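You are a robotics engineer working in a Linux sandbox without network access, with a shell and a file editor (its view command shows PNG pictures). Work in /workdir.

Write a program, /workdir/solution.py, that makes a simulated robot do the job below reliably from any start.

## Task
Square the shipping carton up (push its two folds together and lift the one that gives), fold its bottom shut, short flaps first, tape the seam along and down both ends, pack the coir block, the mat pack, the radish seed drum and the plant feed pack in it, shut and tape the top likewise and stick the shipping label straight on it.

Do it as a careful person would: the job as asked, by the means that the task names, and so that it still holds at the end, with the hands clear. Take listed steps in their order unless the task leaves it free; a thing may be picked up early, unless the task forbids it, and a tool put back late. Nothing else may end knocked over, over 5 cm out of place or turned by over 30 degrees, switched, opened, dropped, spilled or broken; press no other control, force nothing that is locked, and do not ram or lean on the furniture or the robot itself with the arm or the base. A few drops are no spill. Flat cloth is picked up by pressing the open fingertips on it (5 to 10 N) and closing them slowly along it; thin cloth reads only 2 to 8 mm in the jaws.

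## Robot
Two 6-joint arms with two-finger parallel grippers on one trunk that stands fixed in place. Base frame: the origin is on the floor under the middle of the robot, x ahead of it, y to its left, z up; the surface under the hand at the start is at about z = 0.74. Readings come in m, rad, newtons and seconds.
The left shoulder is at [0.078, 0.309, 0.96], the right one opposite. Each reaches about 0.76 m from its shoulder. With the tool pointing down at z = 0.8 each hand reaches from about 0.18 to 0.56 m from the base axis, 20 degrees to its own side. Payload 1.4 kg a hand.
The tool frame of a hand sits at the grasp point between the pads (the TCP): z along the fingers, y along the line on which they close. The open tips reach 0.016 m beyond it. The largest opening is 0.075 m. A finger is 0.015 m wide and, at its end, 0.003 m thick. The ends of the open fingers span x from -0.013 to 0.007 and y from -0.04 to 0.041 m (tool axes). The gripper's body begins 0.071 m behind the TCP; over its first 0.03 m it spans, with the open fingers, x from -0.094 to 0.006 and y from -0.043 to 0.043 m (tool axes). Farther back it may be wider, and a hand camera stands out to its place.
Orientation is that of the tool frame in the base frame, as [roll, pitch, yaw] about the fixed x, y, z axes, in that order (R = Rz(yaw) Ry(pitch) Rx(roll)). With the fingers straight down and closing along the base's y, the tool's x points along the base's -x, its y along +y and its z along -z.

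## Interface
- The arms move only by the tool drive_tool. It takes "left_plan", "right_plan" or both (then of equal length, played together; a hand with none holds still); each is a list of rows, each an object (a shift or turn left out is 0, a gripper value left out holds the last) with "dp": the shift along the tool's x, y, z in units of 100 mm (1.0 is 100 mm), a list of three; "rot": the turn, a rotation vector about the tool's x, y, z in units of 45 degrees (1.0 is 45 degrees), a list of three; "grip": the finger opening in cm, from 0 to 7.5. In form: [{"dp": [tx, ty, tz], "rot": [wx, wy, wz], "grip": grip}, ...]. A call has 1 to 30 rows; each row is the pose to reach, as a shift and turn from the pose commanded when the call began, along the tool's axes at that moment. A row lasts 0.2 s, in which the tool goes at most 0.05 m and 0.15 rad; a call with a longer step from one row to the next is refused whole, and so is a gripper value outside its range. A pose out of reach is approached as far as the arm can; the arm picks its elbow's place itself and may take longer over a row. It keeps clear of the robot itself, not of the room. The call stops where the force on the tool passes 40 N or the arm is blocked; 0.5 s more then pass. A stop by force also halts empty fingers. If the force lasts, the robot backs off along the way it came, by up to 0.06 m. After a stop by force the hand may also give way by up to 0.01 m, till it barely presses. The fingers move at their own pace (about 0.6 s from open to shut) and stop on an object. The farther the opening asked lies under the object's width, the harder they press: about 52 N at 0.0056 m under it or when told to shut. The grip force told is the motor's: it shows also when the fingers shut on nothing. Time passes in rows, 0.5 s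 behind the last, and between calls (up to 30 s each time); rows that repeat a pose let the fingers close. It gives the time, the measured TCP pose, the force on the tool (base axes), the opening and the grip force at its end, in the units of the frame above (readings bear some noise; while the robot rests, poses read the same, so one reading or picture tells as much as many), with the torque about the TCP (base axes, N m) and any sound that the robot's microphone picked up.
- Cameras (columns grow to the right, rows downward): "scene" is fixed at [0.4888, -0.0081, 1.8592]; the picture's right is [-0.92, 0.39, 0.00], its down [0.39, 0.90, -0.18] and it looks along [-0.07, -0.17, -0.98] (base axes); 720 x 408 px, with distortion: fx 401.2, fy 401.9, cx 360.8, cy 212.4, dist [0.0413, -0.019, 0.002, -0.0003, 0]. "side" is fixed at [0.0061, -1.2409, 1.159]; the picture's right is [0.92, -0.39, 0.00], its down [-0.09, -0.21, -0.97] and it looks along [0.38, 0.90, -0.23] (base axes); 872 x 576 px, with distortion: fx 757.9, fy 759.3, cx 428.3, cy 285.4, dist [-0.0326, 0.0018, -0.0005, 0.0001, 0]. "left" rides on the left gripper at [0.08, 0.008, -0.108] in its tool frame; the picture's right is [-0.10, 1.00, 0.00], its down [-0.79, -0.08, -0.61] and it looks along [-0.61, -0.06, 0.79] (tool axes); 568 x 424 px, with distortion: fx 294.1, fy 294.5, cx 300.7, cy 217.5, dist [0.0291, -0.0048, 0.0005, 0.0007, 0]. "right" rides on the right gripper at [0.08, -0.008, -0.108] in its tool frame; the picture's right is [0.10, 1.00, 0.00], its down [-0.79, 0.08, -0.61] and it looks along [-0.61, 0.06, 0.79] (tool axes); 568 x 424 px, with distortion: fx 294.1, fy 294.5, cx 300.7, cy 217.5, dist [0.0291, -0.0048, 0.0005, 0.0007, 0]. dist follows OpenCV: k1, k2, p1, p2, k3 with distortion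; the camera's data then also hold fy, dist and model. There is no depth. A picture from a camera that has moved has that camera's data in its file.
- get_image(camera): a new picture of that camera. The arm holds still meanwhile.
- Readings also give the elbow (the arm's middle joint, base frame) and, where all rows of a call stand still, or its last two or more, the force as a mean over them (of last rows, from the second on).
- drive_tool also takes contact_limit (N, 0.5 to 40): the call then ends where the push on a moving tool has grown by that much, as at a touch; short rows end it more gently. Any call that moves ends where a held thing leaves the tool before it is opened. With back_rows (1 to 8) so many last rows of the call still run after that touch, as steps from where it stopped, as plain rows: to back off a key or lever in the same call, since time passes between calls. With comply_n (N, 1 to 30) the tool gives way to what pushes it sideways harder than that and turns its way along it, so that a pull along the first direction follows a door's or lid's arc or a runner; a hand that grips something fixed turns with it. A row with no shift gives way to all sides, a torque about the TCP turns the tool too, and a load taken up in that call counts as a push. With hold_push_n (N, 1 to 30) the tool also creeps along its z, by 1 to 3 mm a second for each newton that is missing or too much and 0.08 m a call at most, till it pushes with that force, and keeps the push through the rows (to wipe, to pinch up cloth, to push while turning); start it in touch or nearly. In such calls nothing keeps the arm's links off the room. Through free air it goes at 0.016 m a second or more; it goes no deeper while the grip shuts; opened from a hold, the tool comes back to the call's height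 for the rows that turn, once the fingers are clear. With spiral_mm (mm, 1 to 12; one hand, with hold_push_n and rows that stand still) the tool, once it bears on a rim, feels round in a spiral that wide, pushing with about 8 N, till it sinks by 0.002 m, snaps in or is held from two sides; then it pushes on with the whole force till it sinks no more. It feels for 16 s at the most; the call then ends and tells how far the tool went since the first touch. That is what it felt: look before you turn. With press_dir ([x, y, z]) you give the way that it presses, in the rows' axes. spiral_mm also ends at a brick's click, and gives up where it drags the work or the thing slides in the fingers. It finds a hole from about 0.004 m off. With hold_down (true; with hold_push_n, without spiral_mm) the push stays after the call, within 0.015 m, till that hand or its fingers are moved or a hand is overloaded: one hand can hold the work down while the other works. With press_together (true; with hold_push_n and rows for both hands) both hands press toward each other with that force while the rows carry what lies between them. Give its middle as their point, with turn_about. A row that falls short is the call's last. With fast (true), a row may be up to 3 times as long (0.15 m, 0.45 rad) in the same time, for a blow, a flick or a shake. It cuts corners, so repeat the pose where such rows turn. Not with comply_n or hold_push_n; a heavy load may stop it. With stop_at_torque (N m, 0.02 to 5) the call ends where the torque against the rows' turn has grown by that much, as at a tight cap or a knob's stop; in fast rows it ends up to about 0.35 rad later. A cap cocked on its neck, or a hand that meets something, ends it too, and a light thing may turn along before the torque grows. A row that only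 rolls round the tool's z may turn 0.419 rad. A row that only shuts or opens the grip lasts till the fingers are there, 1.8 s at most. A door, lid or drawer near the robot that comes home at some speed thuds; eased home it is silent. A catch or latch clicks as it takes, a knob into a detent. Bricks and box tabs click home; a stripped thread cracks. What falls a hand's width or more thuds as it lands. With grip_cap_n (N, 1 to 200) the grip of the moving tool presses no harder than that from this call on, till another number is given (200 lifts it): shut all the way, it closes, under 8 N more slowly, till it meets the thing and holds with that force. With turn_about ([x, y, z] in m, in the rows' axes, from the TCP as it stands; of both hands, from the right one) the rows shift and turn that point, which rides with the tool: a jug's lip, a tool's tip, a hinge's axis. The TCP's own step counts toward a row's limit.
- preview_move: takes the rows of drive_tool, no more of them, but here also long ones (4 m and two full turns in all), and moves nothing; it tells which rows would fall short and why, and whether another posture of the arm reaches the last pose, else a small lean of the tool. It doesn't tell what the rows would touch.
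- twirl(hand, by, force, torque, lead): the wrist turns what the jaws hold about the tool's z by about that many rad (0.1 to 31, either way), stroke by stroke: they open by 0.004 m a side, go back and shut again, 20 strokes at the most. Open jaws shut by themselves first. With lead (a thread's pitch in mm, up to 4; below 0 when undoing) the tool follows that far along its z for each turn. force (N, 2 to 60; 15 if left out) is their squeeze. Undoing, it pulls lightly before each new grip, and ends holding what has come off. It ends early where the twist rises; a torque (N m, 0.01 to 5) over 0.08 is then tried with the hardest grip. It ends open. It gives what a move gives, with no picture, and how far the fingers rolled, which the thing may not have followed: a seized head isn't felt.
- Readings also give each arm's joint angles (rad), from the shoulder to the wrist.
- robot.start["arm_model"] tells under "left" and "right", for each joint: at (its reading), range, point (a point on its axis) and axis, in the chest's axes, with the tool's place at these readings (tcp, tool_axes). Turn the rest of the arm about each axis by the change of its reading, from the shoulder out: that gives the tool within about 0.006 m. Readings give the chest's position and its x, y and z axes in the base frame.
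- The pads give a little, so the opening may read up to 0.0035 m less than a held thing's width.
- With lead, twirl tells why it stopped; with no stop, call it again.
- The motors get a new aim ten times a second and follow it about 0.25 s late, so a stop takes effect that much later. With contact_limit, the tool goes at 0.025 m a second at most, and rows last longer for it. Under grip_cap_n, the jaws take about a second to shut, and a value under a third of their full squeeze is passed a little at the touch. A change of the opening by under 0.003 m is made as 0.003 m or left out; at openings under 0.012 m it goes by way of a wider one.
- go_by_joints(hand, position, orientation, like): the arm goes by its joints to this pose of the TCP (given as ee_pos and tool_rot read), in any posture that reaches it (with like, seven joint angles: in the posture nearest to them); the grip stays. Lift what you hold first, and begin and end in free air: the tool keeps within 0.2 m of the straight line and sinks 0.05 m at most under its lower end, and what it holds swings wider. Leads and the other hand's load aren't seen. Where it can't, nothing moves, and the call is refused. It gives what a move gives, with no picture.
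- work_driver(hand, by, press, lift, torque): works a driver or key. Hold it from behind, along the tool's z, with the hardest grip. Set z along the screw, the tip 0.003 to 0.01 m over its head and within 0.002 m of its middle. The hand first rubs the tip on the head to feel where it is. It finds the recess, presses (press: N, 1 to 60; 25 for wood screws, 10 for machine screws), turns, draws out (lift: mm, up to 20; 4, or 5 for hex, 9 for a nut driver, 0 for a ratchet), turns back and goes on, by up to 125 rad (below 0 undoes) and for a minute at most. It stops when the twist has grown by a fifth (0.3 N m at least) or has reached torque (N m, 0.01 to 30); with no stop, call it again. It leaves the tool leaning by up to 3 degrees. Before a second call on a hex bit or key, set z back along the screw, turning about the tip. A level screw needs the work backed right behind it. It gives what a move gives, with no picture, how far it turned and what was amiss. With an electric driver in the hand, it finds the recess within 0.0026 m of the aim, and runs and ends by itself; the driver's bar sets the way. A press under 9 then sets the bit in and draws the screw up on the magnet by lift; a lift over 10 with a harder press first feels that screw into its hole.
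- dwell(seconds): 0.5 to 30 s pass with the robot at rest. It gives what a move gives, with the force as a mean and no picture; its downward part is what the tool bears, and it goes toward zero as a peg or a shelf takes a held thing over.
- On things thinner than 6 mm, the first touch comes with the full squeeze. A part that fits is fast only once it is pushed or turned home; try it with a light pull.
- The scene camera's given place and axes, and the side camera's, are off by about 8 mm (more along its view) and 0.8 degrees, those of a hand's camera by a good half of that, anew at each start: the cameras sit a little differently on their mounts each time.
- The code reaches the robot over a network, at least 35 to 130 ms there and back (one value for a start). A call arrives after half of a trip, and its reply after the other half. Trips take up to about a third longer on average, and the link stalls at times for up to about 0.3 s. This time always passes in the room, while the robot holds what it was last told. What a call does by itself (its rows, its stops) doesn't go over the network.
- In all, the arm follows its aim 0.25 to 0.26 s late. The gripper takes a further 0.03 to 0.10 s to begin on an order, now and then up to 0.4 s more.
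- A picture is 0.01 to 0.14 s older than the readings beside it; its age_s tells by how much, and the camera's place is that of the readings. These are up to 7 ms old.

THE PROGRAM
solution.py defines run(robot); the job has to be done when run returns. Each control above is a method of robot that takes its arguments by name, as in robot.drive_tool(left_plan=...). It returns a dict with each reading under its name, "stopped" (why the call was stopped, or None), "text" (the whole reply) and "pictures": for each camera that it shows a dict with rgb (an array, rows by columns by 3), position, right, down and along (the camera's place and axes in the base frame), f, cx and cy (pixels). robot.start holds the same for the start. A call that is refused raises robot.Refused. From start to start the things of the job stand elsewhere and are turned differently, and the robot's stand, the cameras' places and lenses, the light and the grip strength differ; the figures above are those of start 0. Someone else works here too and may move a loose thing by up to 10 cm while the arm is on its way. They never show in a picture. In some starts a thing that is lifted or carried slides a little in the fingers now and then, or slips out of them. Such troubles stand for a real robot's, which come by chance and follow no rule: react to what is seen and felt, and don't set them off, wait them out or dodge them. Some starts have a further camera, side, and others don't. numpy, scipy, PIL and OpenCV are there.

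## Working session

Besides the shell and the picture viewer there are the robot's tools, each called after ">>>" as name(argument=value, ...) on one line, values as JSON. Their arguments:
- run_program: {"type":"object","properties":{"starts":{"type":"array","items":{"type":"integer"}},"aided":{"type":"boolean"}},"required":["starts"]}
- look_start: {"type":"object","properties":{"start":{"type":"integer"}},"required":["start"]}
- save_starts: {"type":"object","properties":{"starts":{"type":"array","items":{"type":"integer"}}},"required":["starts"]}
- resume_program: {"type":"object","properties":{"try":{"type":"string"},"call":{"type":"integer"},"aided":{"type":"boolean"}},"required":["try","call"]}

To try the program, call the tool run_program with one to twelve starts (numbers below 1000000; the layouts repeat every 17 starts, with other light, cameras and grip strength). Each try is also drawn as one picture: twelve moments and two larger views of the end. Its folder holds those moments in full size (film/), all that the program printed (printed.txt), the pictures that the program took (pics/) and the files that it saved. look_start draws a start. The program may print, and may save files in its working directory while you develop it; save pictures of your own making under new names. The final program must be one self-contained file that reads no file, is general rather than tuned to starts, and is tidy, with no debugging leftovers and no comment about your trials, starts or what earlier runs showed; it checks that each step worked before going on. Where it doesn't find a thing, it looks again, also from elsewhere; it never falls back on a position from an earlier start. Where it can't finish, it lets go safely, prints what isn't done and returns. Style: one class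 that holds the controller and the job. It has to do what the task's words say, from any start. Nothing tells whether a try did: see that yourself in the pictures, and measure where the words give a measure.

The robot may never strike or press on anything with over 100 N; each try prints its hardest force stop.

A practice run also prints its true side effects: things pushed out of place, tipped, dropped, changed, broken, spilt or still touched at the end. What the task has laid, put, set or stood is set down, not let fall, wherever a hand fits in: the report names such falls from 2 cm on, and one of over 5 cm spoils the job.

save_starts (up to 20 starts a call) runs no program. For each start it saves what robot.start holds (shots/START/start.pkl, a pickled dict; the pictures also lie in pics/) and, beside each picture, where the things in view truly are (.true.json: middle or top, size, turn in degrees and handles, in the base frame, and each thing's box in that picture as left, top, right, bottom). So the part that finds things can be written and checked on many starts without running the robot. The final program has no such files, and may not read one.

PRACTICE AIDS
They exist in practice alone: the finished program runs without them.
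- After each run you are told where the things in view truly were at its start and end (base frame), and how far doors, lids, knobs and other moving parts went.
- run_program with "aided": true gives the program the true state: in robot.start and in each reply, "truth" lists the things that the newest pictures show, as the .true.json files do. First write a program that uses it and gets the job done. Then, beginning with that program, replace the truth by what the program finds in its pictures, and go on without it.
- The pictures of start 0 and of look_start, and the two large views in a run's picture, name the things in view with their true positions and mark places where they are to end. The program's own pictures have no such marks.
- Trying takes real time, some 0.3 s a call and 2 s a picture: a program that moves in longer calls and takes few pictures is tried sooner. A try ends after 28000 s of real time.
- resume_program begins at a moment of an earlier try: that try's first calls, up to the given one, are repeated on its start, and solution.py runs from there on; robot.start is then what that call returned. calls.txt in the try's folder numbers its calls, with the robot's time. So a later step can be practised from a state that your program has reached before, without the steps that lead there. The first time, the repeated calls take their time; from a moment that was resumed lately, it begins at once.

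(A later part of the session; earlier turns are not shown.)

```bash
cd /workdir && python3 - <<'E'
from ed import *
sub('''        self.lift_off("left", 0.02)
        R = leaning(lid.yaw - 90, 45, lid.yaw + 90)
        ways = [by_tip(lid.at(0, 0.058, 0.03), R, 0.07), by_tip(lid.at(0, 0.058, 0.004), R, 0.07, -20 * Z)]
        above, aside = map(self.easer("left", ways, range(-10, 11, 5), range(-10, 41, 10)), ways)
''','''        self.lift_off("left", 0.02)
''')
sub('''        lid = self.lid()
        self.move(0.08, right=self.gun_at((0.1, 0, 0.04), 0))
''','''        lid = self.lid()
        R = leaning(lid.yaw - 90, 45, lid.yaw + 90)
        ways = [by_tip(lid.at(0, 0.058, 0.03), R, 0.07), by_tip(lid.at(0, 0.058, 0.004), R, 0.07, -20 * Z)]
        above, aside = map(self.easer("left", ways, range(-20, 21, 5), range(-10, 41, 10)), ways)
        self.move(0.08, right=self.gun_at((0.1, 0, 0.04), 0))
''')
sub('''            if folded(LONG) and astray > 4 and self.tries["setting the carton straight"] < 2:
''','''            if folded(LONG) and astray > (4 if self.tries[f"taping the {part}"] < 2 else 1.5) and self.tries["setting the carton straight"] < 2:
''')
sub('''        def plan(grasp):
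            q, room = true_inverse(spots + turns @ grasp.p, turns @ grasp.R, "right", self.arms["right"].error)
            keep = np.flatnonzero((room > 0.06) & (q[:, 5] > -0.5))
''','''        def plan(choice):
            grasp, some = choice
            q, room = true_inverse(spots[some] + turns[some] @ grasp.p, turns[some] @ grasp.R, "right", self.arms["right"].error)
            keep = np.flatnonzero((room > 0.06) & (q[:, 5] > -0.5))
''')
sub('''        place = cheapest(plan, [WORKING_GRASP] + [Way(0.015 * X, leaning(0, 40, 0))] * ("squaring" in self.zones), 5.5).place
''','''        choices = [(WORKING_GRASP, slice(1)), (WORKING_GRASP, slice(None)), (Way(0.015 * X, leaning(0, 40, 0)), slice(None))]
        place = cheapest(plan, choices[:2 + ("squaring" in self.zones)], 5).place
''')
E
cat > t1.py <<'E'
from off import *
import time
for d,k in (('097_start66',0),('097_start66',7),('097_start41',0),('097_start41',9),('097_start40',0)):
    s=mark(d,marks(d)[k]); s.__class__=Dev; s.robot=Record(T={},fake=True); s.rehearsal=None
    QUIET.append(1); s.plan_work(); g=k<8 and s.plan_squaring(); QUIET.pop(); print(d)
    t=time.time(); s.plan_parking(); print('   t',round(time.time()-t,1))
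# side hold
for d in ('097_start35','097_start41','097_start34'):
  for n in marks(d):
    s=mark(d,n); s.rehearsal=None
    if s.tries['taping the bottom']==1+2*(d[-2:]=='35'):
        lid=s.lid(); R = leaning(lid.yaw - 90, 45, lid.yaw + 90)
        ways = [by_tip(lid.at(0, 0.058, 0.03), R, 0.07), by_tip(lid.at(0, 0.058, 0.004), R, 0.07, -20 * Z)]
        for P in (10,20):
            try: w=s.easer("left", ways, range(-P, P+1, 5), range(-10, 41, 10))(ways[0]); print(d,P,w.R[:,2]@lid.R,true_inverse(w.p,w.R,'left',s.arms['left'].error)[1])
            except Trouble as t: print(d,P,t)
        break
E
OMP_NUM_THREADS=1 python3 t1.py 2>&1 | head -40
```

```text
097_start66
Traceback (most recent call last):
  File "/workdir/t1.py", line 6, in <module>
    t=time.time(); s.plan_parking(); print('   t',round(time.time()-t,1))
                   ~~~~~~~~~~~~~~^^
  File "/workdir/lib.py", line 1641, in plan_parking
    place = cheapest(plan, choices[:2 + ("squaring" in self.zones)], 5).place
            ~~~~~~~~^^^^^^^^^^^^^^^^^^^^^^^^^^^^^^^^^^^^^^^^^^^^^^^^^^^
  File "/workdir/lib.py", line 296, in cheapest
    plans.append(plan(choice))
                 ~~~~^^^^^^^^
  File "/workdir/lib.py", line 1635, in plan
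    best = self.rate("right", (p + R @ grasp.p)[:, None], (R @ grasp.R)[:, None], 0.06,
           ~~~~~~~~~^^^^^^^^^^^^^^^^^^^^^^^^^^^^^^^^^^^^^^^^^^^^^^^^^^^^^^^^^^^^^^^^^^^
  File "/workdir/lib.py", line 867, in rate
    q, room = true_inverse(p, R, hand, self.arms[hand].error)
              ~~~~~~~~~~~~^^^^^^^^^^^^^^^^^^^^^^^^^^^^^^^^^^^
  File "/workdir/lib.py", line 195, in true_inverse
    if np.abs(shift - before).max() < 2e-4:
       ~~~~~~~~~~~~~~~~~~~~~~~~~~^^
ValueError: zero-size array to reduction operation maximum which has no identity
```

```bash
cd /workdir && python3 - <<'E'
from ed import *
sub('''        if np.abs(shift - before).max() < 2e-4:''','''        if np.all(np.abs(shift - before) < 2e-4):''')
E
OMP_NUM_THREADS=1 python3 t1.py 2>&1 | head -40
```

```text
097_start66
   park True True [0.6, -0.42, 0.76] 50.0 -0.006 16.042 0.063 0.052
   park False True [0.66, -0.4, 0.76] 20.0 0.027 10.059 0.231 0.053
   t 16.1
097_start66
   park True True [0.6, -0.42, 0.76] 50.0 0.002 11.933 0.063 0.052
   park False True [0.64, -0.4, 0.76] 10.0 0.025 9.766 0.501 0.053
   t 15.0
097_start41
   park True False [0.403, -0.53, 0.776] 27.795 0.076 2.235 0.076 0.052
   t 0.0
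097_start41
   park True False [0.403, -0.53, 0.776] 27.795 0.076 2.535 0.076 0.052
   t 0.0
097_start40
   park True True [0.52, -0.6, 0.765] 30.0 0.019 6.538 0.084 0.052
   park False True [0.54, -0.52, 0.765] 0.0 0.028 9.53 1.167 0.053
   t 15.9
097_start35 10 no pose of the left hand reaches there
097_start35 20 [ 0.157 -0.893 -0.423] 0.1686165292726418
097_start41 10 [ 0.    -0.707 -0.707] 0.24132206139543988
097_start41 20 [ 0.    -0.707 -0.707] 0.24132206139543988
097_start34 10 [-0.    -0.707 -0.707] 0.2359768022089368
097_start34 20 [-0.    -0.707 -0.707] 0.2359768022089368
```

```bash
cd /workdir && ls -d runs/0{71,72,77,81,87,88,93,94,97}* | wc -l; grep -H "^TROUBLE" runs/0{71,72,77,81,87,88,94,97}*/log.txt | grep "held thing left" | sed -E 's/runs\///; s/\/log.txt:TROUBLE stopped in row [0-9]+//; s/: the held.*measured one//; s/:[0-9]+//g; s/ (move|play|send)//g' | cut -c1-100
```

```text
79
071_start3/log.txt:TROUBLE a was cut short: stopped in row 16 (left hand) carry_carton
071_start3/log.txt:TROUBLE a was cut short: stopped in row 3 (right hand) fold_flaps fold_pair
071_start3/log.txt:TROUBLE a was cut short: stopped in row 8 (right hand) fold_flaps fold_pair
071_start3/log.txt:TROUBLE a was cut short: stopped in row 8 (right hand) fold_flaps fold_pair
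071_start3/log.txt:TROUBLE a was cut short: stopped in row 8 (right hand) fold_flaps fold_pair
071_start3/log.txt:TROUBLE a was cut short: stopped in row 8 (right hand) fold_flaps fold_pair
071_start8/log.txt:TROUBLE a was cut short: stopped in row 6 (left hand) pack pick
071_start8/log.txt:TROUBLE a was cut short: stopped in row 9 (left hand) pack travel
072_start14/log.txt:TROUBLE a was cut short: stopped in row 6 (right hand) relocate pick
077_start14/log.txt:TROUBLE a was cut short: stopped in row 8 (right hand) tape hold_flaps sight_rol
081_start15/log.txt:TROUBLE a was cut short: stopped in row 6 (left hand) pack pick
087_start5/log.txt:TROUBLE a was cut short: stopped in row 7 (left hand) pack travel
087_start5/log.txt:TROUBLE a was cut short: stopped in row 6 (right hand) pack pick
087_start5/log.txt:TROUBLE a was cut short: stopped in row 10 (right hand) tape hold_flaps sight_rol
087_start8/log.txt:TROUBLE a was cut short: stopped in row 6 (left hand) relocate pick
088_start10/log.txt:TROUBLE a was cut short: stopped in row 1 (right hand) tape hold_flaps travel
088_start17/log.txt:TROUBLE a was cut short: stopped in row 6 (right hand) pack pick
094_start42/log.txt:TROUBLE a was cut short: stopped in row 7 (left hand) relocate put_down travel
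094_start42/log.txt:TROUBLE a was cut short: stopped in row 6 (left hand) pack travel
097_start18/log.txt:TROUBLE a was cut short: stopped in row 6 (right hand) shift_gun take_gun
097_start35/log.txt:TROUBLE a was cut short: stopped in row 5 (right hand) relocate pick
097_start36/log.txt:TROUBLE a was cut short: stopped in row 6 (left hand) relocate pick
097_start40/log.txt:TROUBLE a was cut short: stopped in row 6 (right hand) relocate pick
097_start40/log.txt:TROUBLE a was cut short: stopped in row 1 (right hand) relocate put_down travel
097_start50/log.txt:TROUBLE a was cut short: stopped in row 6 (right hand) pack pick
```

```bash
cd /workdir && cat src/40_look.py | sed -n 1,75p
```

```text
    # ------------------------------------------------------------ looking

    def look(self, camera):
        if camera in SIDE:
            self.wait(0.5)
        return self.view(camera, self.robot.get_image(camera=camera)["pictures"][camera])

    def view(self, camera, picture):
        """A picture with its camera's data and a mask of the pixels that the robot does not hide."""
        view = Record(camera=camera, maps={}, rgb=np.ascontiguousarray(picture["rgb"], np.uint8),
                      K=vec((picture["f"], 0, picture["cx"]), (0, picture.get("fy", picture["f"]), picture["cy"]), Z),
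                      dist=np.array(picture.get("dist", np.zeros(5)), float), p=np.array(picture["position"], float),
                      R=spin(unspin(np.column_stack([picture["right"], picture["down"], picture["along"]]))))
        view.given = view.p, view.R
        if camera in SIDE:
            if camera not in self.lenses:
                p, R = self.read_pose(camera)
                self.lenses[camera] = changed(view, rgb=view.rgb[..., 0] * 0, p=R.T @ (view.p - p), R=R.T @ view.R)
            R = view.R @ self.lenses[camera].R.T
            view.q = inverse(view.p - R @ self.lenses[camera].p, R, camera)[0]
        self.locate(view)
        hidden = np.zeros(view.rgb.shape[:2], np.uint8)
        if camera in SIDE:
            p, R = true_forward(view.q, camera, self.arms[camera].error)
            for part in gripper_outline(self.gap(camera)):
                cv2.fillConvexPoly(hidden, cv2.convexHull(project(view, p + part @ R.T).astype(np.int32)), 1)
            hidden = cv2.dilate(hidden, np.ones((15, 15) if self.mounts[camera].any() else (35, 35), np.uint8))
        for hand in set(SIDE) - {camera}:
            balls = self.balls(hand, self.joints(hand), self.gap(hand))
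            for pixel, depth, radius in zip(project(view, balls[:, :3]), (balls[:, :3] - view.p) @ view.R[:, 2], balls[:, 3]):
                if depth > 0.06:
                    cv2.circle(hidden, pixel.astype(int).tolist(), int(view.K[0, 0] * (radius + 0.01) / depth), 1, -1)
        view.open = np.float32(np.pad(1 - hidden[3:-3, 3:-3], 3) * (nearness(view, ROBOT_BODY[:1]) == 0))
        return changed(view, nearness=0 * view.open, tints=relative_tints(view, self.table_z), warmth=warmth(view.rgb))

    def locate(self, view, error=None, mount=None):
        """Sets a view's camera where the calibration says that it is."""
        mount = self.mounts[view.camera] if mount is None else mount
        p, R = view.given
        if view.camera in SIDE:
            lens = self.lenses[view.camera]
            p, R = true_forward(view.q, view.camera, self.arms[view.camera].error if error is None else error)
            p, R = p + R @ lens.p, R @ lens.R
        view.p, view.R = p + R @ mount[:3], R @ spin(mount[3:])
        return view

    def survey_poses(self, hand, count):
        """Varied postures from which a hand's camera sees the flat carton; the first shows the most of it."""
        carton, lens, random = self.things["carton"], self.lenses[hand], np.random.default_rng(1)
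        yaw, tilt, roll, distance, along, across = random.uniform((-180, 0, -180, 0.17, -0.1, -0.06),
                                                                  (180, 50, 180, 0.42, 0.1, 0.06), (6000, 6)).T
        sight = rot(Z, yaw) @ rot(Y, -tilt) @ DOWN @ rot(Z, roll)
        R = sight @ rot(Y, 22)
        p = carton.p + np.c_[along, across] @ carton.R.T[:2] - distance[:, None] * sight[..., 2] - R @ lens.p
        q, room = true_inverse(p, R, hand, self.arms[hand].error)
        rim = vec(*[(a, b, 0) for a in (-0.18, 0.18) for b in (-0.1, 0, 0.1)],
                  *[(a, b, 0) for b in (-0.125, 0.125) for a in (-0.14, 0, 0.14)]) @ carton.R.T + carton.p
        column, row = np.moveaxis(project(lens, (rim - p[:, None]) @ R) - lens.K[:2, 2], -1, 0)
        seen = (np.abs(column + 15) < 250) & (row > -190) & (row < np.minimum(np.abs(column + 15) * 1.5 - 80, 90))
        keep = np.flatnonzero((room > 0.15) & (seen.reshape(-1, 4, 3).any(2).sum(1) >= 3))[:700]
        keep = keep[self.clearance(hand, self.balls(hand, q[keep], 0)) > 0.055]
        if len(keep) < count:
            raise Trouble("the carton cannot be looked at")
        chosen = [keep[np.argmax(seen[keep].sum(1) - tilt[keep] / 30 - np.abs(q[keep, 5]))]]
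        apart = norm((q[:, None][keep] - q[keep]) * vec(2, 2, 2, 1.2, 1.2, 0.8))
        while len(chosen) < count:
            chosen.append(keep[apart[np.searchsorted(keep, chosen)].min(0).argmax()])
        tour = [chosen.pop(0)]
        while chosen:
            chosen.sort(key=lambda k: np.abs(q[k] - q[tour[-1]]).max())
            tour.append(chosen.pop(0))
        return [Way(p[k], R[k], 0.0) for k in tour]

    def calibrate(self, views, loose=0.03):
```

```bash
cd /workdir && python3 - <<'E'
from ed import *
sub('''            hand = self.nearer_hand(seen[-1])
            with suppress(Trouble):
                self.stow(OTHER[hand])
                self.aim_camera(hand, seen[-1], seen[-1] - arm_foot(hand) - 0.5 * Z, 0.38)
''','''            hand = self.nearer_hand(seen[-1])
            with suppress(Trouble):
                self.stow(OTHER[hand])
                self.aim_camera(hand, seen[-1], -Z if self.in_carton(seen[-1]) else seen[-1] - arm_foot(hand) - 0.5 * Z, 0.38)
''')
sub('''    @staticmethod
    def nearer_hand(point):
''','''    def in_carton(self, point):
        return bool(self.taped) and all(np.abs((point - self.lid().p) @ self.lid().R)[:2] < (LENGTH / 2, WIDTH / 2))

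    @staticmethod
    def nearer_hand(point):
''')
sub('''        good, lid = self.things[name], self.lid()
        slot = vec(*lid.at(*SLOTS[name], 0)[:2], self.table_z)
''','''        good, lid = self.things[name], self.lid()
        slot = vec(*lid.at(*SLOTS[name], 0)[:2], self.table_z)
        if self.in_carton(good.p):
            self.packed[name] = self.things.pop(name)
            return None
''')
E
sed -n '/def aim_camera/,$p' src/40_look.py; cp -r src old/src098; ./mk -; export OMP_NUM_THREADS=1; (./dry.py 15 > /tmp/o1 2>&1 & ./dry.py 6 > /tmp/o2 2>&1; wait); cat /tmp/o1 /tmp/o2 | cut -c1-200 | tail; grep -h "^>>" /tmp/dry/15/log.txt | tr '\n' ' ' | cut -c1-900
```

```text
    def aim_camera(self, hand, point, sight, distance):
        """Turns a hand's camera on a point, along about that line of sight."""
        random = np.random.default_rng(self.seed)
        off = random.normal(0, 1, (3000, 3)) * random.uniform(0, 0.4, (3000, 1))
        line, far = unit(unit(sight) + off), random.uniform(0.85, 1.5, 3000)
        R = leaning(heading(line), np.arccos(-line[:, 2]) / DEG, heading(line) + random.normal(0, 50, 3000)) @ rot(Y, 26)
        p = point - (distance * far)[:, None] * line - R @ self.lenses[hand].p
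        cost = (norm(off) / 0.3) ** 2 + (3 * far - 3) ** 2 + 0.5 * np.abs(inverse(p, R, hand)[0][:, 5])
        self.travel(**{hand: self.rate(hand, p[:, None], R[:, None], 0.0, cost, ample=0.06)[0].ways[0]._replace(grip=0.0)})

The carton is packed, taped and labelled.
15 422 25 steps DONE real 152 cpu 152 clock 846.2
While looking for the coir block: the coir block is nowhere to be seen.
While looking for the coir block: the coir block is nowhere to be seen.
While looking for the coir block: the coir block is nowhere to be seen.
Stopped, because looking for the coir block does not work. Not done: the bottom, packing the coir block, packing the mat pack, packing the radish seed drum, packing the plant feed pack, the top, the l
6 121 3 steps  205 292s R 131,-566,1025 e0,0,0 r0 F0,0,0 g15 real 136 cpu 134 clock 291.5 TROUBLE the coir block is nowhere to be seen hunt:1124 TROUBLE the coir block is nowhere to be seen hunt:1124
>> moving the radish seed drum aside >> moving the plant feed pack aside >> moving the coir block aside >> laying the tape gun ready >> sliding the carton >> squaring the carton >> laying the tape gun ready >> standing the carton bottom up at -90 degrees >> folding the bottom's short flaps >> standing the carton bottom up at -24 degrees >> folding the bottom's long flaps >> taping the bottom >> tipping the carton onto its end >> tipping the carton onto its bottom >> standing the carton top up at -90 degrees >> packing the mat pack >> packing the coir block >> packing the radish seed drum >> packing the plant feed pack >> folding the top's short flaps >> standing the carton top up at -24 degrees >> folding the top's long flaps >> taping the top >> putting the tape gun back >> sticking the label on 
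```

```bash
cd /workdir && echo "    def hunt(s,name): pass" >> drycls.py; ./mk -
```

```text
(no output)
```

>>> run_program(starts=[40,57,74,66,100,117,52,69,83,44], aided=true)

```text
start 40: the program ran to its end; ended at 1233 s after 598 calls; force stops 0; side effects: none; picture: runs/098_start40/film.png
truly, at the start (base frame, m): shipping carton middle [0.49, -0.035, 0.738], turned -81.0 degrees; coir block middle [0.769, 0.169, 0.753], turned 71.0 degrees; shipping carton inside top [0.446, -0.042, 0.815], turned -81.0 degrees; mat pack middle [0.384, 0.179, 0.751], turned -22.0 degrees; radish seed drum middle [0.516, -0.323, 0.759], turned 66.0 degrees; plant feed pack middle [0.718, -0.171, 0.758], turned -65.0 degrees; shipping label middle [0.483, 0.238, 0.812], turned -81.0 degrees; label feeder middle [0.509, 0.243, 0.774], turned -81.0 degrees; shipping carton left bottom flap middle [0.402, -0.019, 0.745], turned to 0.0 degrees (shut 90.0, open 0.0); shipping carton left wall middle [0.486, -0.006, 0.745], turned to 2.0 degrees (shut 90.0, open 0.0); shipping carton front bottom flap middle [0.402, -0.049, 0.738], turned to 0.0 degrees (shut 90.0, open 0.0); shipping carton left top flap middle [0.569, 0.007, 0.745], turned to 0.0 degrees (shut 90.0, open 0.0); shipping carton front top flap middle [0.578, -0.022, 0.738], turned to 0.0 degrees (shut 90.0, open 0.0); shipping carton right bottom flap middle [0.434, -0.226, 0.741], turned to -0.0 degrees (shut 90.0, open 0.0); shipping carton back bottom flap middle [0.425, -0.197, 0.747], turned to 0.0 degrees (shut 90.0, open 0.0); shipping carton back wall middle [0.513, -0.184, 0.747], turned to 178.0 degrees (shut 90.0, open 0.0)
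truly, at the end (base frame, m): shipping carton middle [0.409, -0.106, 0.863], turned -21.0 degrees; coir block middle [0.631, 0.412, 0.753], turned 151.0 degrees; shipping carton inside top [0.437, -0.034, 0.908], turned -21.0 degrees; mat pack middle [0.384, 0.179, 0.751], turned -22.0 degrees; radish seed drum middle [0.446, -0.478, 0.759], turned 75.0 degrees; plant feed pack middle [0.692, -0.327, 0.758], turned -91.0 degrees; shipping label middle [0.477, 0.231, 0.812], turned -79.0 degrees
truly, parts that move: shipping carton left bottom flap turns from 90 (shut) to 0 (open) degrees: 0 at the start, 0 to 144 on the way, 88.4 at the end; shipping carton left wall turns from 90 (shut) to 0 (open) degrees: 2 at the start, 2 to 135 on the way, 91.5 at the end; shipping carton front bottom flap turns from 90 (shut) to 0 (open) degrees: 0 at the start, -2.2 to 90.3 on the way, 53.1 at the end; shipping carton left top flap turns from 90 (shut) to 0 (open) degrees: 0 at the start, 0 to 0 on the way, -0 at the end; shipping carton front top flap turns from 90 (shut) to 0 (open) degrees: 0 at the start, 0 to 5.2 on the way, 0.8 at the end; shipping carton right bottom flap turns from 90 (shut) to 0 (open) degrees: -0 at the start, -0 to 145.8 on the way, 88.4 at the end; shipping carton back bottom flap turns from 90 (shut) to 0 (open) degrees: 0 at the start, -8 to 90.3 on the way, 53 at the end; shipping carton back wall turns from 90 (shut) to 0 (open) degrees: 178 at the start, 45 to 178 on the way, 88.5 at the end
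While taping the bottom: the right hand cannot reach that far.
While taping the bottom: the right hand cannot reach that far.
While taping the bottom: the right hand cannot reach that far.
While taping the bottom: the right hand cannot reach that far.
While taping the bottom: the right hand cannot reach that far.
While taping the bottom: the right hand cannot reach that far.
While taping the bottom: the right hand cannot reach that far.
While taping the bottom: the right hand cannot reach that far.
While taping the bottom: the right hand cannot reach that far.
Stopped, because taping the bottom does not work. Not done: the bottom, packing the coir block, packing the mat pack, packing the radish seed drum, packing the plant feed pack, the top, the label.

start 57: the program ran to its end; ended at 1554 s after 863 calls; force stops 0; side effects: none; picture: runs/098_start57/film.png
truly, at the start (base frame, m): shipping carton middle [0.49, -0.035, 0.751], turned -81.0 degrees; coir block middle [0.769, 0.169, 0.765], turned 71.0 degrees; shipping carton inside top [0.446, -0.042, 0.827], turned -81.0 degrees; mat pack middle [0.384, 0.179, 0.763], turned -22.0 degrees; radish seed drum middle [0.516, -0.323, 0.771], turned 66.0 degrees; plant feed pack middle [0.718, -0.171, 0.77], turned -65.0 degrees; shipping label middle [0.483, 0.238, 0.824], turned -81.0 degrees; shipping carton back bottom flap middle [0.425, -0.197, 0.76], turned to 0.0 degrees (shut 90.0, open 0.0); shipping carton right bottom flap middle [0.434, -0.226, 0.753], turned to -0.0 degrees (shut 90.0, open 0.0); shipping carton front bottom flap middle [0.402, -0.049, 0.751], turned to 0.0 degrees (shut 90.0, open 0.0); shipping carton left bottom flap middle [0.402, -0.019, 0.757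], turned to 0.0 degrees (shut 90.0, open 0.0); label feeder middle [0.509, 0.243, 0.786], turned -81.0 degrees; shipping carton back wall middle [0.513, -0.184, 0.76], turned to 178.0 degrees (shut 90.0, open 0.0); shipping carton left wall middle [0.486, -0.006, 0.757], turned to 2.0 degrees (shut 90.0, open 0.0); shipping carton right wall middle [0.518, -0.214, 0.753], turned to 2.0 degrees (shut 90.0, open 0.0); shipping carton left top flap middle [0.569, 0.007, 0.757], turned to 0.0 degrees (shut 90.0, open 0.0)
truly, at the end (base frame, m): shipping carton middle [0.396, -0.103, 0.801], turned 156.0 degrees; shipping label middle [0.418, -0.016, 0.854], turned -115.0 degrees
truly, parts that move: shipping carton back bottom flap turns from 90 (shut) to 0 (open) degrees: 0 at the start, -11.4 to 90.3 on the way, 90 at the end; shipping carton right bottom flap turns from 90 (shut) to 0 (open) degrees: -0 at the start, -0 to 144.9 on the way, 89.7 at the end; shipping carton front bottom flap turns from 90 (shut) to 0 (open) degrees: 0 at the start, -2.4 to 90.4 on the way, 90 at the end; shipping carton left bottom flap turns from 90 (shut) to 0 (open) degrees: 0 at the start, 0 to 144.6 on the way, 89.7 at the end; shipping carton back wall turns from 90 (shut) to 0 (open) degrees: 178 at the start, 45 to 178 on the way, 90.6 at the end; shipping carton left wall turns from 90 (shut) to 0 (open) degrees: 2 at the start, 2 to 135 on the way, 89.4 at the end; shipping carton right wall turns from 90 (shut) to 0 (open) degrees: 2 at the start, 2 to 135 on the way, 89.4 at the end; shipping carton left top flap turns from 90 (shut) to 0 (open) degrees: 0 at the start, 0 to 140.9 on the way, 90 at the end
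While sticking the label on: a move was cut short: left hand out of reach, approached as far as the arm can.
The carton is packed, taped and labelled.

start 74: the program ran to its end; ended at 866 s after 330 calls; force stops 0; side effects: none; picture: runs/098_start74/film.png
truly, at the start (base frame, m): shipping carton middle [0.49, -0.035, 0.742], turned -81.0 degrees; coir block middle [0.769, 0.169, 0.756], turned 71.0 degrees; shipping carton inside top [0.446, -0.042, 0.819], turned -81.0 degrees; mat pack middle [0.384, 0.179, 0.754], turned -22.0 degrees; radish seed drum middle [0.516, -0.323, 0.762], turned 66.0 degrees; plant feed pack middle [0.718, -0.171, 0.761], turned -65.0 degrees; shipping label middle [0.483, 0.238, 0.816], turned -81.0 degrees; shipping carton back bottom flap middle [0.425, -0.197, 0.751], turned to 0.0 degrees (shut 90.0, open 0.0); shipping carton right bottom flap middle [0.434, -0.226, 0.745], turned to -0.0 degrees (shut 90.0, open 0.0); shipping carton front bottom flap middle [0.402, -0.049, 0.742], turned to 0.0 degrees (shut 90.0, open 0.0); shipping carton back wall middle [0.513, -0.184, 0.751], turned to 178.0 degrees (shut 90.0, open 0.0); shipping carton right wall middle [0.518, -0.214, 0.745], turned to 2.0 degrees (shut 90.0, open 0.0); shipping carton left bottom flap middle [0.402, -0.019, 0.749], turned to 0.0 degrees (shut 90.0, open 0.0); shipping carton left wall middle [0.486, -0.006, 0.749], turned to 2.0 degrees (shut 90.0, open 0.0); shipping carton back top flap middle [0.601, -0.17, 0.751], turned to 0.0 degrees (shut 90.0, open 0.0); shipping carton right top flap middle [0.602, -0.2, 0.745], turned to -0.0 degrees (shut 90.0, open 0.0)
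truly, at the end (base frame, m): shipping carton middle [0.49, -0.035, 0.742], turned -81.0 degrees; coir block middle [0.724, 0.201, 0.756], turned 93.0 degrees; shipping carton inside top [0.446, -0.042, 0.819], turned -81.0 degrees; mat pack middle [0.384, 0.179, 0.754], turned -22.0 degrees; radish seed drum middle [0.465, -0.475, 0.762], turned 46.0 degrees; plant feed pack middle [0.693, -0.33, 0.761], turned -92.0 degrees; shipping label middle [0.472, 0.234, 0.816], turned -90.0 degrees
truly, parts that move: shipping carton back bottom flap turns from 90 (shut) to 0 (open) degrees: 0 at the start, 0 to 0 on the way, 0 at the end; shipping carton right bottom flap turns from 90 (shut) to 0 (open) degrees: -0 at the start, -0 to -0 on the way, -0 at the end; shipping carton front bottom flap turns from 90 (shut) to 0 (open) degrees: 0 at the start, 0 to 0 on the way, 0 at the end; shipping carton back wall turns from 90 (shut) to 0 (open) degrees: 178 at the start, 178 to 178 on the way, 178 at the end; shipping carton right wall turns from 90 (shut) to 0 (open) degrees: 2 at the start, 2 to 2 on the way, 2 at the end; shipping carton left bottom flap turns from 90 (shut) to 0 (open) degrees: 0 at the start, 0 to 0 on the way, 0 at the end; shipping carton left wall turns from 90 (shut) to 0 (open) degrees: 2 at the start, 2 to 2 on the way, 2 at the end; shipping carton back top flap turns from 90 (shut) to 0 (open) degrees: 0 at the start, 0 to 0 on the way, 0 at the end
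While moving the radish seed drum aside: a move was cut short: stopped in row 6 (right hand): the held thing left the tool; the commanded pose is now the measured one.
Stopped, because moving the coir block aside does not work. Not done: the bottom, packing the coir block, packing the mat pack, packing the radish seed drum, packing the plant feed pack, the top, the label.

start 66: the program ran to its end; ended at 1546 s after 817 calls; force stops 0; side effects: none; picture: runs/098_start66/film.png
truly, at the start (base frame, m): shipping carton middle [0.463, 0.052, 0.733], turned -71.0 degrees; coir block middle [0.679, 0.22, 0.748], turned 120.0 degrees; shipping carton inside top [0.421, 0.038, 0.81], turned -71.0 degrees; mat pack middle [0.56, 0.253, 0.746], turned 26.0 degrees; radish seed drum middle [0.702, 0.031, 0.754], turned -50.0 degrees; plant feed pack middle [0.73, -0.052, 0.753], turned 47.0 degrees; shipping label middle [0.32, 0.48, 0.807], turned -105.0 degrees; shipping carton front bottom flap middle [0.379, 0.023, 0.733], turned to 0.0 degrees (shut 90.0, open 0.0); shipping carton back bottom flap middle [0.428, -0.118, 0.742], turned to 0.0 degrees (shut 90.0, open 0.0); shipping carton left bottom flap middle [0.373, 0.053, 0.74], turned to 0.0 degrees (shut 90.0, open 0.0); label feeder middle [0.346, 0.473, 0.769], turned -105.0 degrees; shipping carton right bottom flap middle [0.441, -0.146, 0.736], turned to -0.0 degrees (shut 90.0, open 0.0); shipping carton left wall middle [0.453, 0.081, 0.74], turned to 2.0 degrees (shut 90.0, open 0.0); shipping carton back wall middle [0.512, -0.089, 0.742], turned to 178.0 degrees (shut 90.0, open 0.0); shipping carton left top flap middle [0.533, 0.109, 0.74], turned to 0.0 degrees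 (shut 90.0, open 0.0); shipping carton right wall middle [0.522, -0.118, 0.736], turned to 2.0 degrees (shut 90.0, open 0.0)
truly, at the end (base frame, m): shipping carton middle [0.403, -0.104, 0.784], turned 157.0 degrees; shipping label middle [0.432, -0.008, 0.836], turned -112.0 degrees; label feeder middle [0.345, 0.473, 0.769], turned -105.0 degrees
truly, parts that move: shipping carton front bottom flap turns from 90 (shut) to 0 (open) degrees: 0 at the start, -2.4 to 90.4 on the way, 90 at the end; shipping carton back bottom flap turns from 90 (shut) to 0 (open) degrees: 0 at the start, -9.4 to 90.4 on the way, 90.1 at the end; shipping carton left bottom flap turns from 90 (shut) to 0 (open) degrees: 0 at the start, 0 to 145 on the way, 89.7 at the end; shipping carton right bottom flap turns from 90 (shut) to 0 (open) degrees: -0 at the start, -0 to 142.8 on the way, 89.8 at the end; shipping carton left wall turns from 90 (shut) to 0 (open) degrees: 2 at the start, 2 to 135 on the way, 88.7 at the end; shipping carton back wall turns from 90 (shut) to 0 (open) degrees: 178 at the start, 45 to 178 on the way, 91.3 at the end; shipping carton left top flap turns from 90 (shut) to 0 (open) degrees: 0 at the start, -1.3 to 140.9 on the way, 90 at the end; shipping carton right wall turns from 90 (shut) to 0 (open) degrees: 2 at the start, 2 to 135 on the way, 88.7 at the end
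While moving the radish seed drum aside: the left hand cannot reach that far.
The carton is packed, taped and labelled.

start 100: the program ran to its end; ended at 1523 s after 815 calls; force stops 0; side effects: none; picture: runs/098_start100/film.png
truly, at the start (base frame, m): shipping carton middle [0.463, 0.052, 0.736], turned -71.0 degrees; coir block middle [0.679, 0.22, 0.75], turned 120.0 degrees; shipping carton inside top [0.421, 0.038, 0.813], turned -71.0 degrees; mat pack middle [0.56, 0.253, 0.748], turned 26.0 degrees; radish seed drum middle [0.702, 0.031, 0.756], turned -50.0 degrees; plant feed pack middle [0.73, -0.052, 0.755], turned 47.0 degrees; shipping label middle [0.32, 0.48, 0.809], turned -105.0 degrees; shipping carton back bottom flap middle [0.428, -0.118, 0.745], turned to 0.0 degrees (shut 90.0, open 0.0); shipping carton right bottom flap middle [0.441, -0.146, 0.739], turned to -0.0 degrees (shut 90.0, open 0.0); shipping carton front bottom flap middle [0.379, 0.023, 0.736], turned to 0.0 degrees (shut 90.0, open 0.0); shipping carton left bottom flap middle [0.373, 0.053, 0.743], turned to 0.0 degrees (shut 90.0, open 0.0); label feeder middle [0.346, 0.473, 0.772], turned -105.0 degrees; shipping carton back wall middle [0.512, -0.089, 0.745], turned to 178.0 degrees (shut 90.0, open 0.0); shipping carton right wall middle [0.522, -0.118, 0.739], turned to 2.0 degrees (shut 90.0, open 0.0); shipping carton left wall middle [0.453, 0.081, 0.743], turned to 2.0 degrees (shut 90.0, open 0.0); shipping carton left top flap middle [0.533, 0.109, 0.743], turned to 0.0 degrees (shut 90.0, open 0.0)
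truly, at the end (base frame, m): shipping carton middle [0.402, -0.102, 0.787], turned 156.0 degrees; shipping label middle [0.431, -0.007, 0.839], turned -115.0 degrees; label feeder middle [0.346, 0.473, 0.772], turned -105.0 degrees
truly, parts that move: shipping carton back bottom flap turns from 90 (shut) to 0 (open) degrees: 0 at the start, -8.5 to 90.4 on the way, 90.1 at the end; shipping carton right bottom flap turns from 90 (shut) to 0 (open) degrees: -0 at the start, -0 to 144.8 on the way, 89.8 at the end; shipping carton front bottom flap turns from 90 (shut) to 0 (open) degrees: 0 at the start, -2.1 to 90.4 on the way, 90 at the end; shipping carton left bottom flap turns from 90 (shut) to 0 (open) degrees: 0 at the start, 0 to 144.5 on the way, 89.7 at the end; shipping carton back wall turns from 90 (shut) to 0 (open) degrees: 178 at the start, 45 to 178 on the way, 90.9 at the end; shipping carton right wall turns from 90 (shut) to 0 (open) degrees: 2 at the start, 2 to 135 on the way, 89.1 at the end; shipping carton left wall turns from 90 (shut) to 0 (open) degrees: 2 at the start, 2 to 135 on the way, 89.1 at the end; shipping carton left top flap turns from 90 (shut) to 0 (open) degrees: 0 at the start, -2.1 to 140.8 on the way, 90.2 at the end
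The carton is packed, taped and labelled.

start 117: the program ran to its end; ended at 1648 s after 879 calls; force stops 0; side effects: none; picture: runs/098_start117/film.png
truly, at the start (base frame, m): shipping carton middle [0.463, 0.052, 0.745], turned -71.0 degrees; coir block middle [0.679, 0.22, 0.759], turned 120.0 degrees; shipping carton inside top [0.421, 0.038, 0.822], turned -71.0 degrees; mat pack middle [0.56, 0.253, 0.757], turned 26.0 degrees; radish seed drum middle [0.702, 0.031, 0.765], turned -50.0 degrees; plant feed pack middle [0.73, -0.052, 0.764], turned 47.0 degrees; shipping label middle [0.32, 0.48, 0.819], turned -105.0 degrees; label feeder middle [0.346, 0.473, 0.781], turned -105.0 degrees; shipping carton right bottom flap middle [0.441, -0.146, 0.748], turned to -0.0 degrees (shut 90.0, open 0.0); shipping carton back bottom flap middle [0.428, -0.118, 0.754], turned to 0.0 degrees (shut 90.0, open 0.0); shipping carton right wall middle [0.522, -0.118, 0.748], turned to 2.0 degrees (shut 90.0, open 0.0); shipping carton back wall middle [0.512, -0.089, 0.754], turned to 178.0 degrees (shut 90.0, open 0.0)
truly, at the end (base frame, m): shipping carton middle [0.402, -0.101, 0.796], turned 156.0 degrees; shipping label middle [0.437, -0.009, 0.848], turned -114.0 degrees; label feeder middle [0.346, 0.473, 0.781], turned -105.0 degrees
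truly, parts that move: shipping carton right bottom flap turns from 90 (shut) to 0 (open) degrees: -0 at the start, -0 to 145.6 on the way, 89.8 at the end; shipping carton back bottom flap turns from 90 (shut) to 0 (open) degrees: 0 at the start, -10.5 to 90.3 on the way, 90 at the end; shipping carton right wall turns from 90 (shut) to 0 (open) degrees: 2 at the start, 2 to 135 on the way, 91.3 at the end; shipping carton back wall turns from 90 (shut) to 0 (open) degrees: 178 at the start, 45 to 178 on the way, 88.7 at the end; shipping carton front bottom flap turns from 90 (shut) to 0 (open) degrees: 0 at the start, -2.1 to 90.4 on the way, 90 at the end; shipping carton left bottom flap turns from 90 (shut) to 0 (open) degrees: 0 at the start, 0 to 145.6 on the way, 89.7 at the end; shipping carton left wall turns from 90 (shut) to 0 (open) degrees: 2 at the start, 2 to 135 on the way, 91.3 at the end; shipping carton left top flap turns from 90 (shut) to 0 (open) degrees: 0 at the start, -5.7 to 140.9 on the way, 90 at the end
The carton is packed, taped and labelled.

start 52: the program ran to its end; ended at 833 s after 416 calls; force stops 2, the hardest at 40 N; side effects: order seed is still touched; picture: runs/098_start52/film.png
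truly, at the start (base frame, m): shipping carton middle [0.48, 0.073, 0.739], turned -76.0 degrees; coir block middle [0.695, 0.125, 0.753], turned 68.0 degrees; shipping carton inside top [0.437, 0.062, 0.816], turned -76.0 degrees; mat pack middle [0.532, 0.293, 0.751], turned -153.0 degrees; radish seed drum middle [0.747, -0.077, 0.759], turned -159.0 degrees; plant feed pack middle [0.726, -0.174, 0.758], turned -60.0 degrees; shipping label middle [0.405, 0.374, 0.812], turned -76.0 degrees; label feeder middle [0.43, 0.38, 0.775], turned -76.0 degrees; shipping carton left bottom flap middle [0.39, 0.081, 0.746], turned to 0.0 degrees (shut 90.0, open 0.0); shipping carton left wall middle [0.473, 0.102, 0.746], turned to 2.0 degrees (shut 90.0, open 0.0); shipping carton front bottom flap middle [0.394, 0.051, 0.739], turned to 0.0 degrees (shut 90.0, open 0.0); shipping carton left top flap middle [0.555, 0.123, 0.746], turned to 0.0 degrees (shut 90.0, open 0.0); shipping carton front top flap middle [0.566, 0.094, 0.739], turned to 0.0 degrees (shut 90.0, open 0.0); shipping carton right bottom flap middle [0.441, -0.122, 0.742], turned to -0.0 degrees (shut 90.0, open 0.0); shipping carton back bottom flap middle [0.43, -0.094, 0.748], turned to 0.0 degrees (shut 90.0, open 0.0)
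truly, at the end (base frame, m): shipping carton middle [0.453, 0.042, 0.739], turned -55.0 degrees; coir block middle [0.498, 0.533, 0.753], turned -17.0 degrees; shipping carton inside top [0.417, 0.017, 0.816], turned -55.0 degrees; mat pack middle [0.358, 0.502, 0.751], turned -144.0 degrees; radish seed drum middle [0.792, -0.113, 0.79], turned -134.0 degrees; plant feed pack middle [0.451, -0.324, 0.758], turned -94.0 degrees; shipping label middle [0.405, 0.374, 0.812], turned -76.0 degrees; green tape gun middle [0.737, -0.306, 0.766], turned 39.0 degrees; shipping carton back top flap middle [0.612, -0.029, 0.748], turned to 0.5 degrees (shut 90.0, open 0.0); leaflet middle [0.895, 0.082, 0.87], turned -73.0 degrees; shipping carton right wall middle [0.557, -0.105, 0.742], turned to 2.0 degrees (shut 90.0, open 0.0); shipping carton back wall middle [0.54, -0.08, 0.748], turned to 178.0 degrees (shut 90.0, open 0.0); shipping carton right bottom flap middle [0.488, -0.154, 0.742], turned to 0.1 degrees (shut 90.0, open 0.0); shipping carton back bottom flap middle [0.467, -0.131, 0.748], turned to 0.0 degrees (shut 90.0, open 0.0); shipping carton front top flap middle [0.526, 0.094, 0.739], turned to 0.0 degrees (shut 90.0, open 0.0); shipping carton left top flap middle [0.505, 0.116, 0.746], turned to 0.0 degrees (shut 90.0, open 0.0)
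truly, parts that move: shipping carton left bottom flap turns from 90 (shut) to 0 (open) degrees: 0 at the start, 0 to 0 on the way, 0 at the end; shipping carton left wall turns from 90 (shut) to 0 (open) degrees: 2 at the start, 2 to 2 on the way, 2 at the end; shipping carton front bottom flap turns from 90 (shut) to 0 (open) degrees: 0 at the start, 0 to 0 on the way, -0 at the end; shipping carton left top flap turns from 90 (shut) to 0 (open) degrees: 0 at the start, 0 to 0 on the way, 0 at the end; shipping carton front top flap turns from 90 (shut) to 0 (open) degrees: 0 at the start, 0 to 0 on the way, 0 at the end; shipping carton right bottom flap turns from 90 (shut) to 0 (open) degrees: -0 at the start, -0 to 0.1 on the way, 0.1 at the end; shipping carton back bottom flap turns from 90 (shut) to 0 (open) degrees: 0 at the start, 0 to 0 on the way, 0 at the end; shipping carton back wall turns from 90 (shut) to 0 (open) degrees: 178 at the start, 178 to 178 on the way, 178 at the end
While moving the coir block aside: the coir block is not in the fingers.
While moving the radish seed drum aside: the right hand cannot reach that far.
While moving the radish seed drum aside: the radish seed drum is not in the fingers.
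While moving the radish seed drum aside: the right hand cannot reach that far.
While moving the radish seed drum aside: the radish seed drum is not in the fingers.
While moving the radish seed drum aside: the right hand cannot reach that far.
While moving the radish seed drum aside: the radish seed drum is not in the fingers.
While moving the radish seed drum aside: a move was cut short: stopped in row 19 (right hand): the arm was blocked; the commanded pose is now the measured one.
While looking at the carton: a move was cut short: stopped in row 15 (right hand): the arm was blocked; the commanded pose is now the measured one.
While looking at the carton: a move was cut short: right hand out of reach, approached as far as the arm can.
While looking at the carton: a move was cut short: right hand out of reach, approached as far as the arm can.
Stopped, because looking at the carton does not work. Not done: the bottom, packing the coir block, packing the mat pack, packing the radish seed drum, packing the plant feed pack, the top, the label.
While clearing the hands: a move was cut short: stopped in row 6 (right hand): the arm was blocked; the commanded pose is now the measured one.

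start 69: the program ran to its end; ended at 1594 s after 847 calls; force stops 0; side effects: none; picture: runs/098_start69/film.png
truly, at the start (base frame, m): shipping carton middle [0.48, 0.073, 0.745], turned -76.0 degrees; coir block middle [0.695, 0.125, 0.759], turned 68.0 degrees; shipping carton inside top [0.437, 0.062, 0.822], turned -76.0 degrees; mat pack middle [0.532, 0.293, 0.757], turned -153.0 degrees; radish seed drum middle [0.747, -0.077, 0.765], turned -159.0 degrees; plant feed pack middle [0.726, -0.174, 0.764], turned -60.0 degrees; shipping label middle [0.405, 0.374, 0.819], turned -76.0 degrees; shipping carton left bottom flap middle [0.39, 0.081, 0.752], turned to 0.0 degrees (shut 90.0, open 0.0); shipping carton left wall middle [0.473, 0.102, 0.752], turned to 2.0 degrees (shut 90.0, open 0.0); shipping carton front bottom flap middle [0.394, 0.051, 0.745], turned to 0.0 degrees (shut 90.0, open 0.0); label feeder middle [0.43, 0.38, 0.781], turned -76.0 degrees; shipping carton left top flap middle [0.555, 0.123, 0.752], turned to 0.0 degrees (shut 90.0, open 0.0); shipping carton front top flap middle [0.566, 0.094, 0.745], turned to 0.0 degrees (shut 90.0, open 0.0); shipping carton back bottom flap middle [0.43, -0.094, 0.754], turned to 0.0 degrees (shut 90.0, open 0.0); shipping carton back wall middle [0.516, -0.073, 0.754], turned to 178.0 degrees (shut 90.0, open 0.0); shipping carton right bottom flap middle [0.441, -0.122, 0.748], turned to -0.0 degrees (shut 90.0, open 0.0)
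truly, at the end (base frame, m): shipping carton middle [0.39, -0.103, 0.796], turned 157.0 degrees; shipping label middle [0.416, -0.01, 0.848], turned -113.0 degrees; label feeder middle [0.43, 0.38, 0.781], turned -76.0 degrees
truly, parts that move: shipping carton left bottom flap turns from 90 (shut) to 0 (open) degrees: 0 at the start, 0 to 145.9 on the way, 89.7 at the end; shipping carton left wall turns from 90 (shut) to 0 (open) degrees: 2 at the start, 2 to 135 on the way, 88.4 at the end; shipping carton front bottom flap turns from 90 (shut) to 0 (open) degrees: 0 at the start, -2 to 90.4 on the way, 90 at the end; shipping carton left top flap turns from 90 (shut) to 0 (open) degrees: 0 at the start, -0.4 to 140.9 on the way, 90 at the end; shipping carton front top flap turns from 90 (shut) to 0 (open) degrees: 0 at the start, -5.5 to 90.4 on the way, 90.2 at the end; shipping carton back bottom flap turns from 90 (shut) to 0 (open) degrees: 0 at the start, -6.3 to 90.3 on the way, 90 at the end; shipping carton back wall turns from 90 (shut) to 0 (open) degrees: 178 at the start, 45 to 178 on the way, 91.6 at the end; shipping carton right bottom flap turns from 90 (shut) to 0 (open) degrees: -0 at the start, -0 to 145.9 on the way, 89.8 at the end
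While moving the coir block aside: a move was cut short: stopped in row 5 (left hand): the held thing left the tool; the commanded pose is now the measured one.
While moving the radish seed drum aside: the right hand cannot reach that far.
The carton is packed, taped and labelled.

start 83: the program ran to its end; ended at 1431 s after 811 calls; force stops 0; side effects: order seed was dropped, not set down; radish seed drum was let fall 6 cm into its place; picture: runs/098_start83/film.png
truly, at the start (base frame, m): shipping carton middle [0.364, -0.29, 0.745], turned -116.0 degrees; coir block middle [0.635, -0.324, 0.759], turned 75.0 degrees; shipping carton inside top [0.324, -0.271, 0.822], turned -116.0 degrees; mat pack middle [0.576, -0.217, 0.757], turned -19.0 degrees; radish seed drum middle [0.518, -0.475, 0.765], turned -95.0 degrees; plant feed pack middle [0.48, -0.552, 0.764], turned 2.0 degrees; shipping label middle [0.566, 0.113, 0.818], turned -150.0 degrees; shipping carton back bottom flap middle [0.219, -0.386, 0.754], turned to 0.0 degrees (shut 90.0, open 0.0); shipping carton right bottom flap middle [0.209, -0.415, 0.748], turned to -0.0 degrees (shut 90.0, open 0.0); shipping carton back wall middle [0.299, -0.425, 0.754], turned to 178.0 degrees (shut 90.0, open 0.0); shipping carton front bottom flap middle [0.284, -0.251, 0.745], turned to 0.0 degrees (shut 90.0, open 0.0); shipping carton left bottom flap middle [0.301, -0.226, 0.751], turned to 0.0 degrees (shut 90.0, open 0.0); shipping carton left wall middle [0.378, -0.263, 0.751], turned to 2.0 degrees (shut 90.0, open 0.0); shipping carton back top flap middle [0.379, -0.464, 0.754], turned to 0.0 degrees (shut 90.0, open 0.0); shipping carton front top flap middle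 [0.444, -0.329, 0.745], turned to 0.0 degrees (shut 90.0, open 0.0); shipping carton left top flap middle [0.454, -0.3, 0.751], turned to 0.0 degrees (shut 90.0, open 0.0)
truly, at the end (base frame, m): shipping carton middle [0.397, -0.161, 0.796], turned 150.0 degrees; shipping label middle [0.437, -0.073, 0.848], turned -120.0 degrees; green tape gun middle [0.323, -0.671, 0.772], turned -25.0 degrees
truly, parts that move: shipping carton back bottom flap turns from 90 (shut) to 0 (open) degrees: 0 at the start, -6.8 to 90.3 on the way, 90 at the end; shipping carton right bottom flap turns from 90 (shut) to 0 (open) degrees: -0 at the start, -0 to 145.4 on the way, 89.7 at the end; shipping carton back wall turns from 90 (shut) to 0 (open) degrees: 178 at the start, 45 to 178 on the way, 90.6 at the end; shipping carton front bottom flap turns from 90 (shut) to 0 (open) degrees: 0 at the start, -3.2 to 90.3 on the way, 90 at the end; shipping carton left bottom flap turns from 90 (shut) to 0 (open) degrees: 0 at the start, 0 to 142.4 on the way, 89.7 at the end; shipping carton left wall turns from 90 (shut) to 0 (open) degrees: 2 at the start, 2 to 135 on the way, 89.4 at the end; shipping carton back top flap turns from 90 (shut) to 0 (open) degrees: 0 at the start, -5.5 to 90.4 on the way, 90.3 at the end; shipping carton front top flap turns from 90 (shut) to 0 (open) degrees: 0 at the start, -6.4 to 90.4 on the way, 90.3 at the end
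While folding the top's short flaps: a hand has lost its flap.
The carton is packed, taped and labelled.

start 44: the program ran to its end; ended at 1427 s after 830 calls; force stops 0; side effects: none; picture: runs/098_start44/film.png
truly, at the start (base frame, m): shipping carton middle [0.454, 0.058, 0.744], turned -65.0 degrees; coir block middle [0.481, 0.422, 0.759], turned -159.0 degrees; shipping carton inside top [0.414, 0.039, 0.821], turned -65.0 degrees; mat pack middle [0.27, 0.23, 0.757], turned -87.0 degrees; radish seed drum middle [0.658, 0.109, 0.765], turned 174.0 degrees; plant feed pack middle [0.705, -0.201, 0.764], turned -135.0 degrees; shipping label middle [0.261, 0.397, 0.818], turned -84.0 degrees; shipping carton front bottom flap middle [0.373, 0.02, 0.744], turned to 0.0 degrees (shut 90.0, open 0.0); shipping carton left bottom flap middle [0.364, 0.049, 0.751], turned to 0.0 degrees (shut 90.0, open 0.0); label feeder middle [0.287, 0.399, 0.78], turned -84.0 degrees; shipping carton back bottom flap middle [0.437, -0.115, 0.753], turned to 0.0 degrees (shut 90.0, open 0.0); shipping carton left wall middle [0.441, 0.085, 0.751], turned to 2.0 degrees (shut 90.0, open 0.0); shipping carton back wall middle [0.517, -0.078, 0.753], turned to 178.0 degrees (shut 90.0, open 0.0); shipping carton left top flap middle [0.518, 0.121, 0.751], turned to 0.0 degrees (shut 90.0, open 0.0); shipping carton front top flap middle [0.535, 0.095, 0.744], turned to 0.0 degrees (shut 90.0, open 0.0); shipping carton back top flap middle [0.598, -0.041, 0.753], turned to 0.0 degrees (shut 90.0, open 0.0)
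truly, at the end (base frame, m): shipping carton middle [0.386, -0.101, 0.795], turned 158.0 degrees; shipping label middle [0.405, -0.008, 0.847], turned -112.0 degrees; label feeder middle [0.285, 0.436, 0.78], turned -85.0 degrees
truly, parts that move: shipping carton front bottom flap turns from 90 (shut) to 0 (open) degrees: 0 at the start, -2.1 to 90.4 on the way, 90 at the end; shipping carton left bottom flap turns from 90 (shut) to 0 (open) degrees: 0 at the start, 0 to 142.7 on the way, 89.8 at the end; shipping carton back bottom flap turns from 90 (shut) to 0 (open) degrees: 0 at the start, -10.2 to 90.4 on the way, 90 at the end; shipping carton left wall turns from 90 (shut) to 0 (open) degrees: 2 at the start, 2 to 135 on the way, 89.6 at the end; shipping carton back wall turns from 90 (shut) to 0 (open) degrees: 178 at the start, 45 to 178 on the way, 90.4 at the end; shipping carton left top flap turns from 90 (shut) to 0 (open) degrees: 0 at the start, -0.1 to 140.9 on the way, 92.1 at the end; shipping carton front top flap turns from 90 (shut) to 0 (open) degrees: 0 at the start, -5.8 to 90.6 on the way, 90.4 at the end; shipping carton back top flap turns from 90 (shut) to 0 (open) degrees: 0 at the start, -1.4 to 90.5 on the way, 90.5 at the end
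While packing the radish seed drum: the radish seed drum is not where it was.
The carton is packed, taped and labelled.
```

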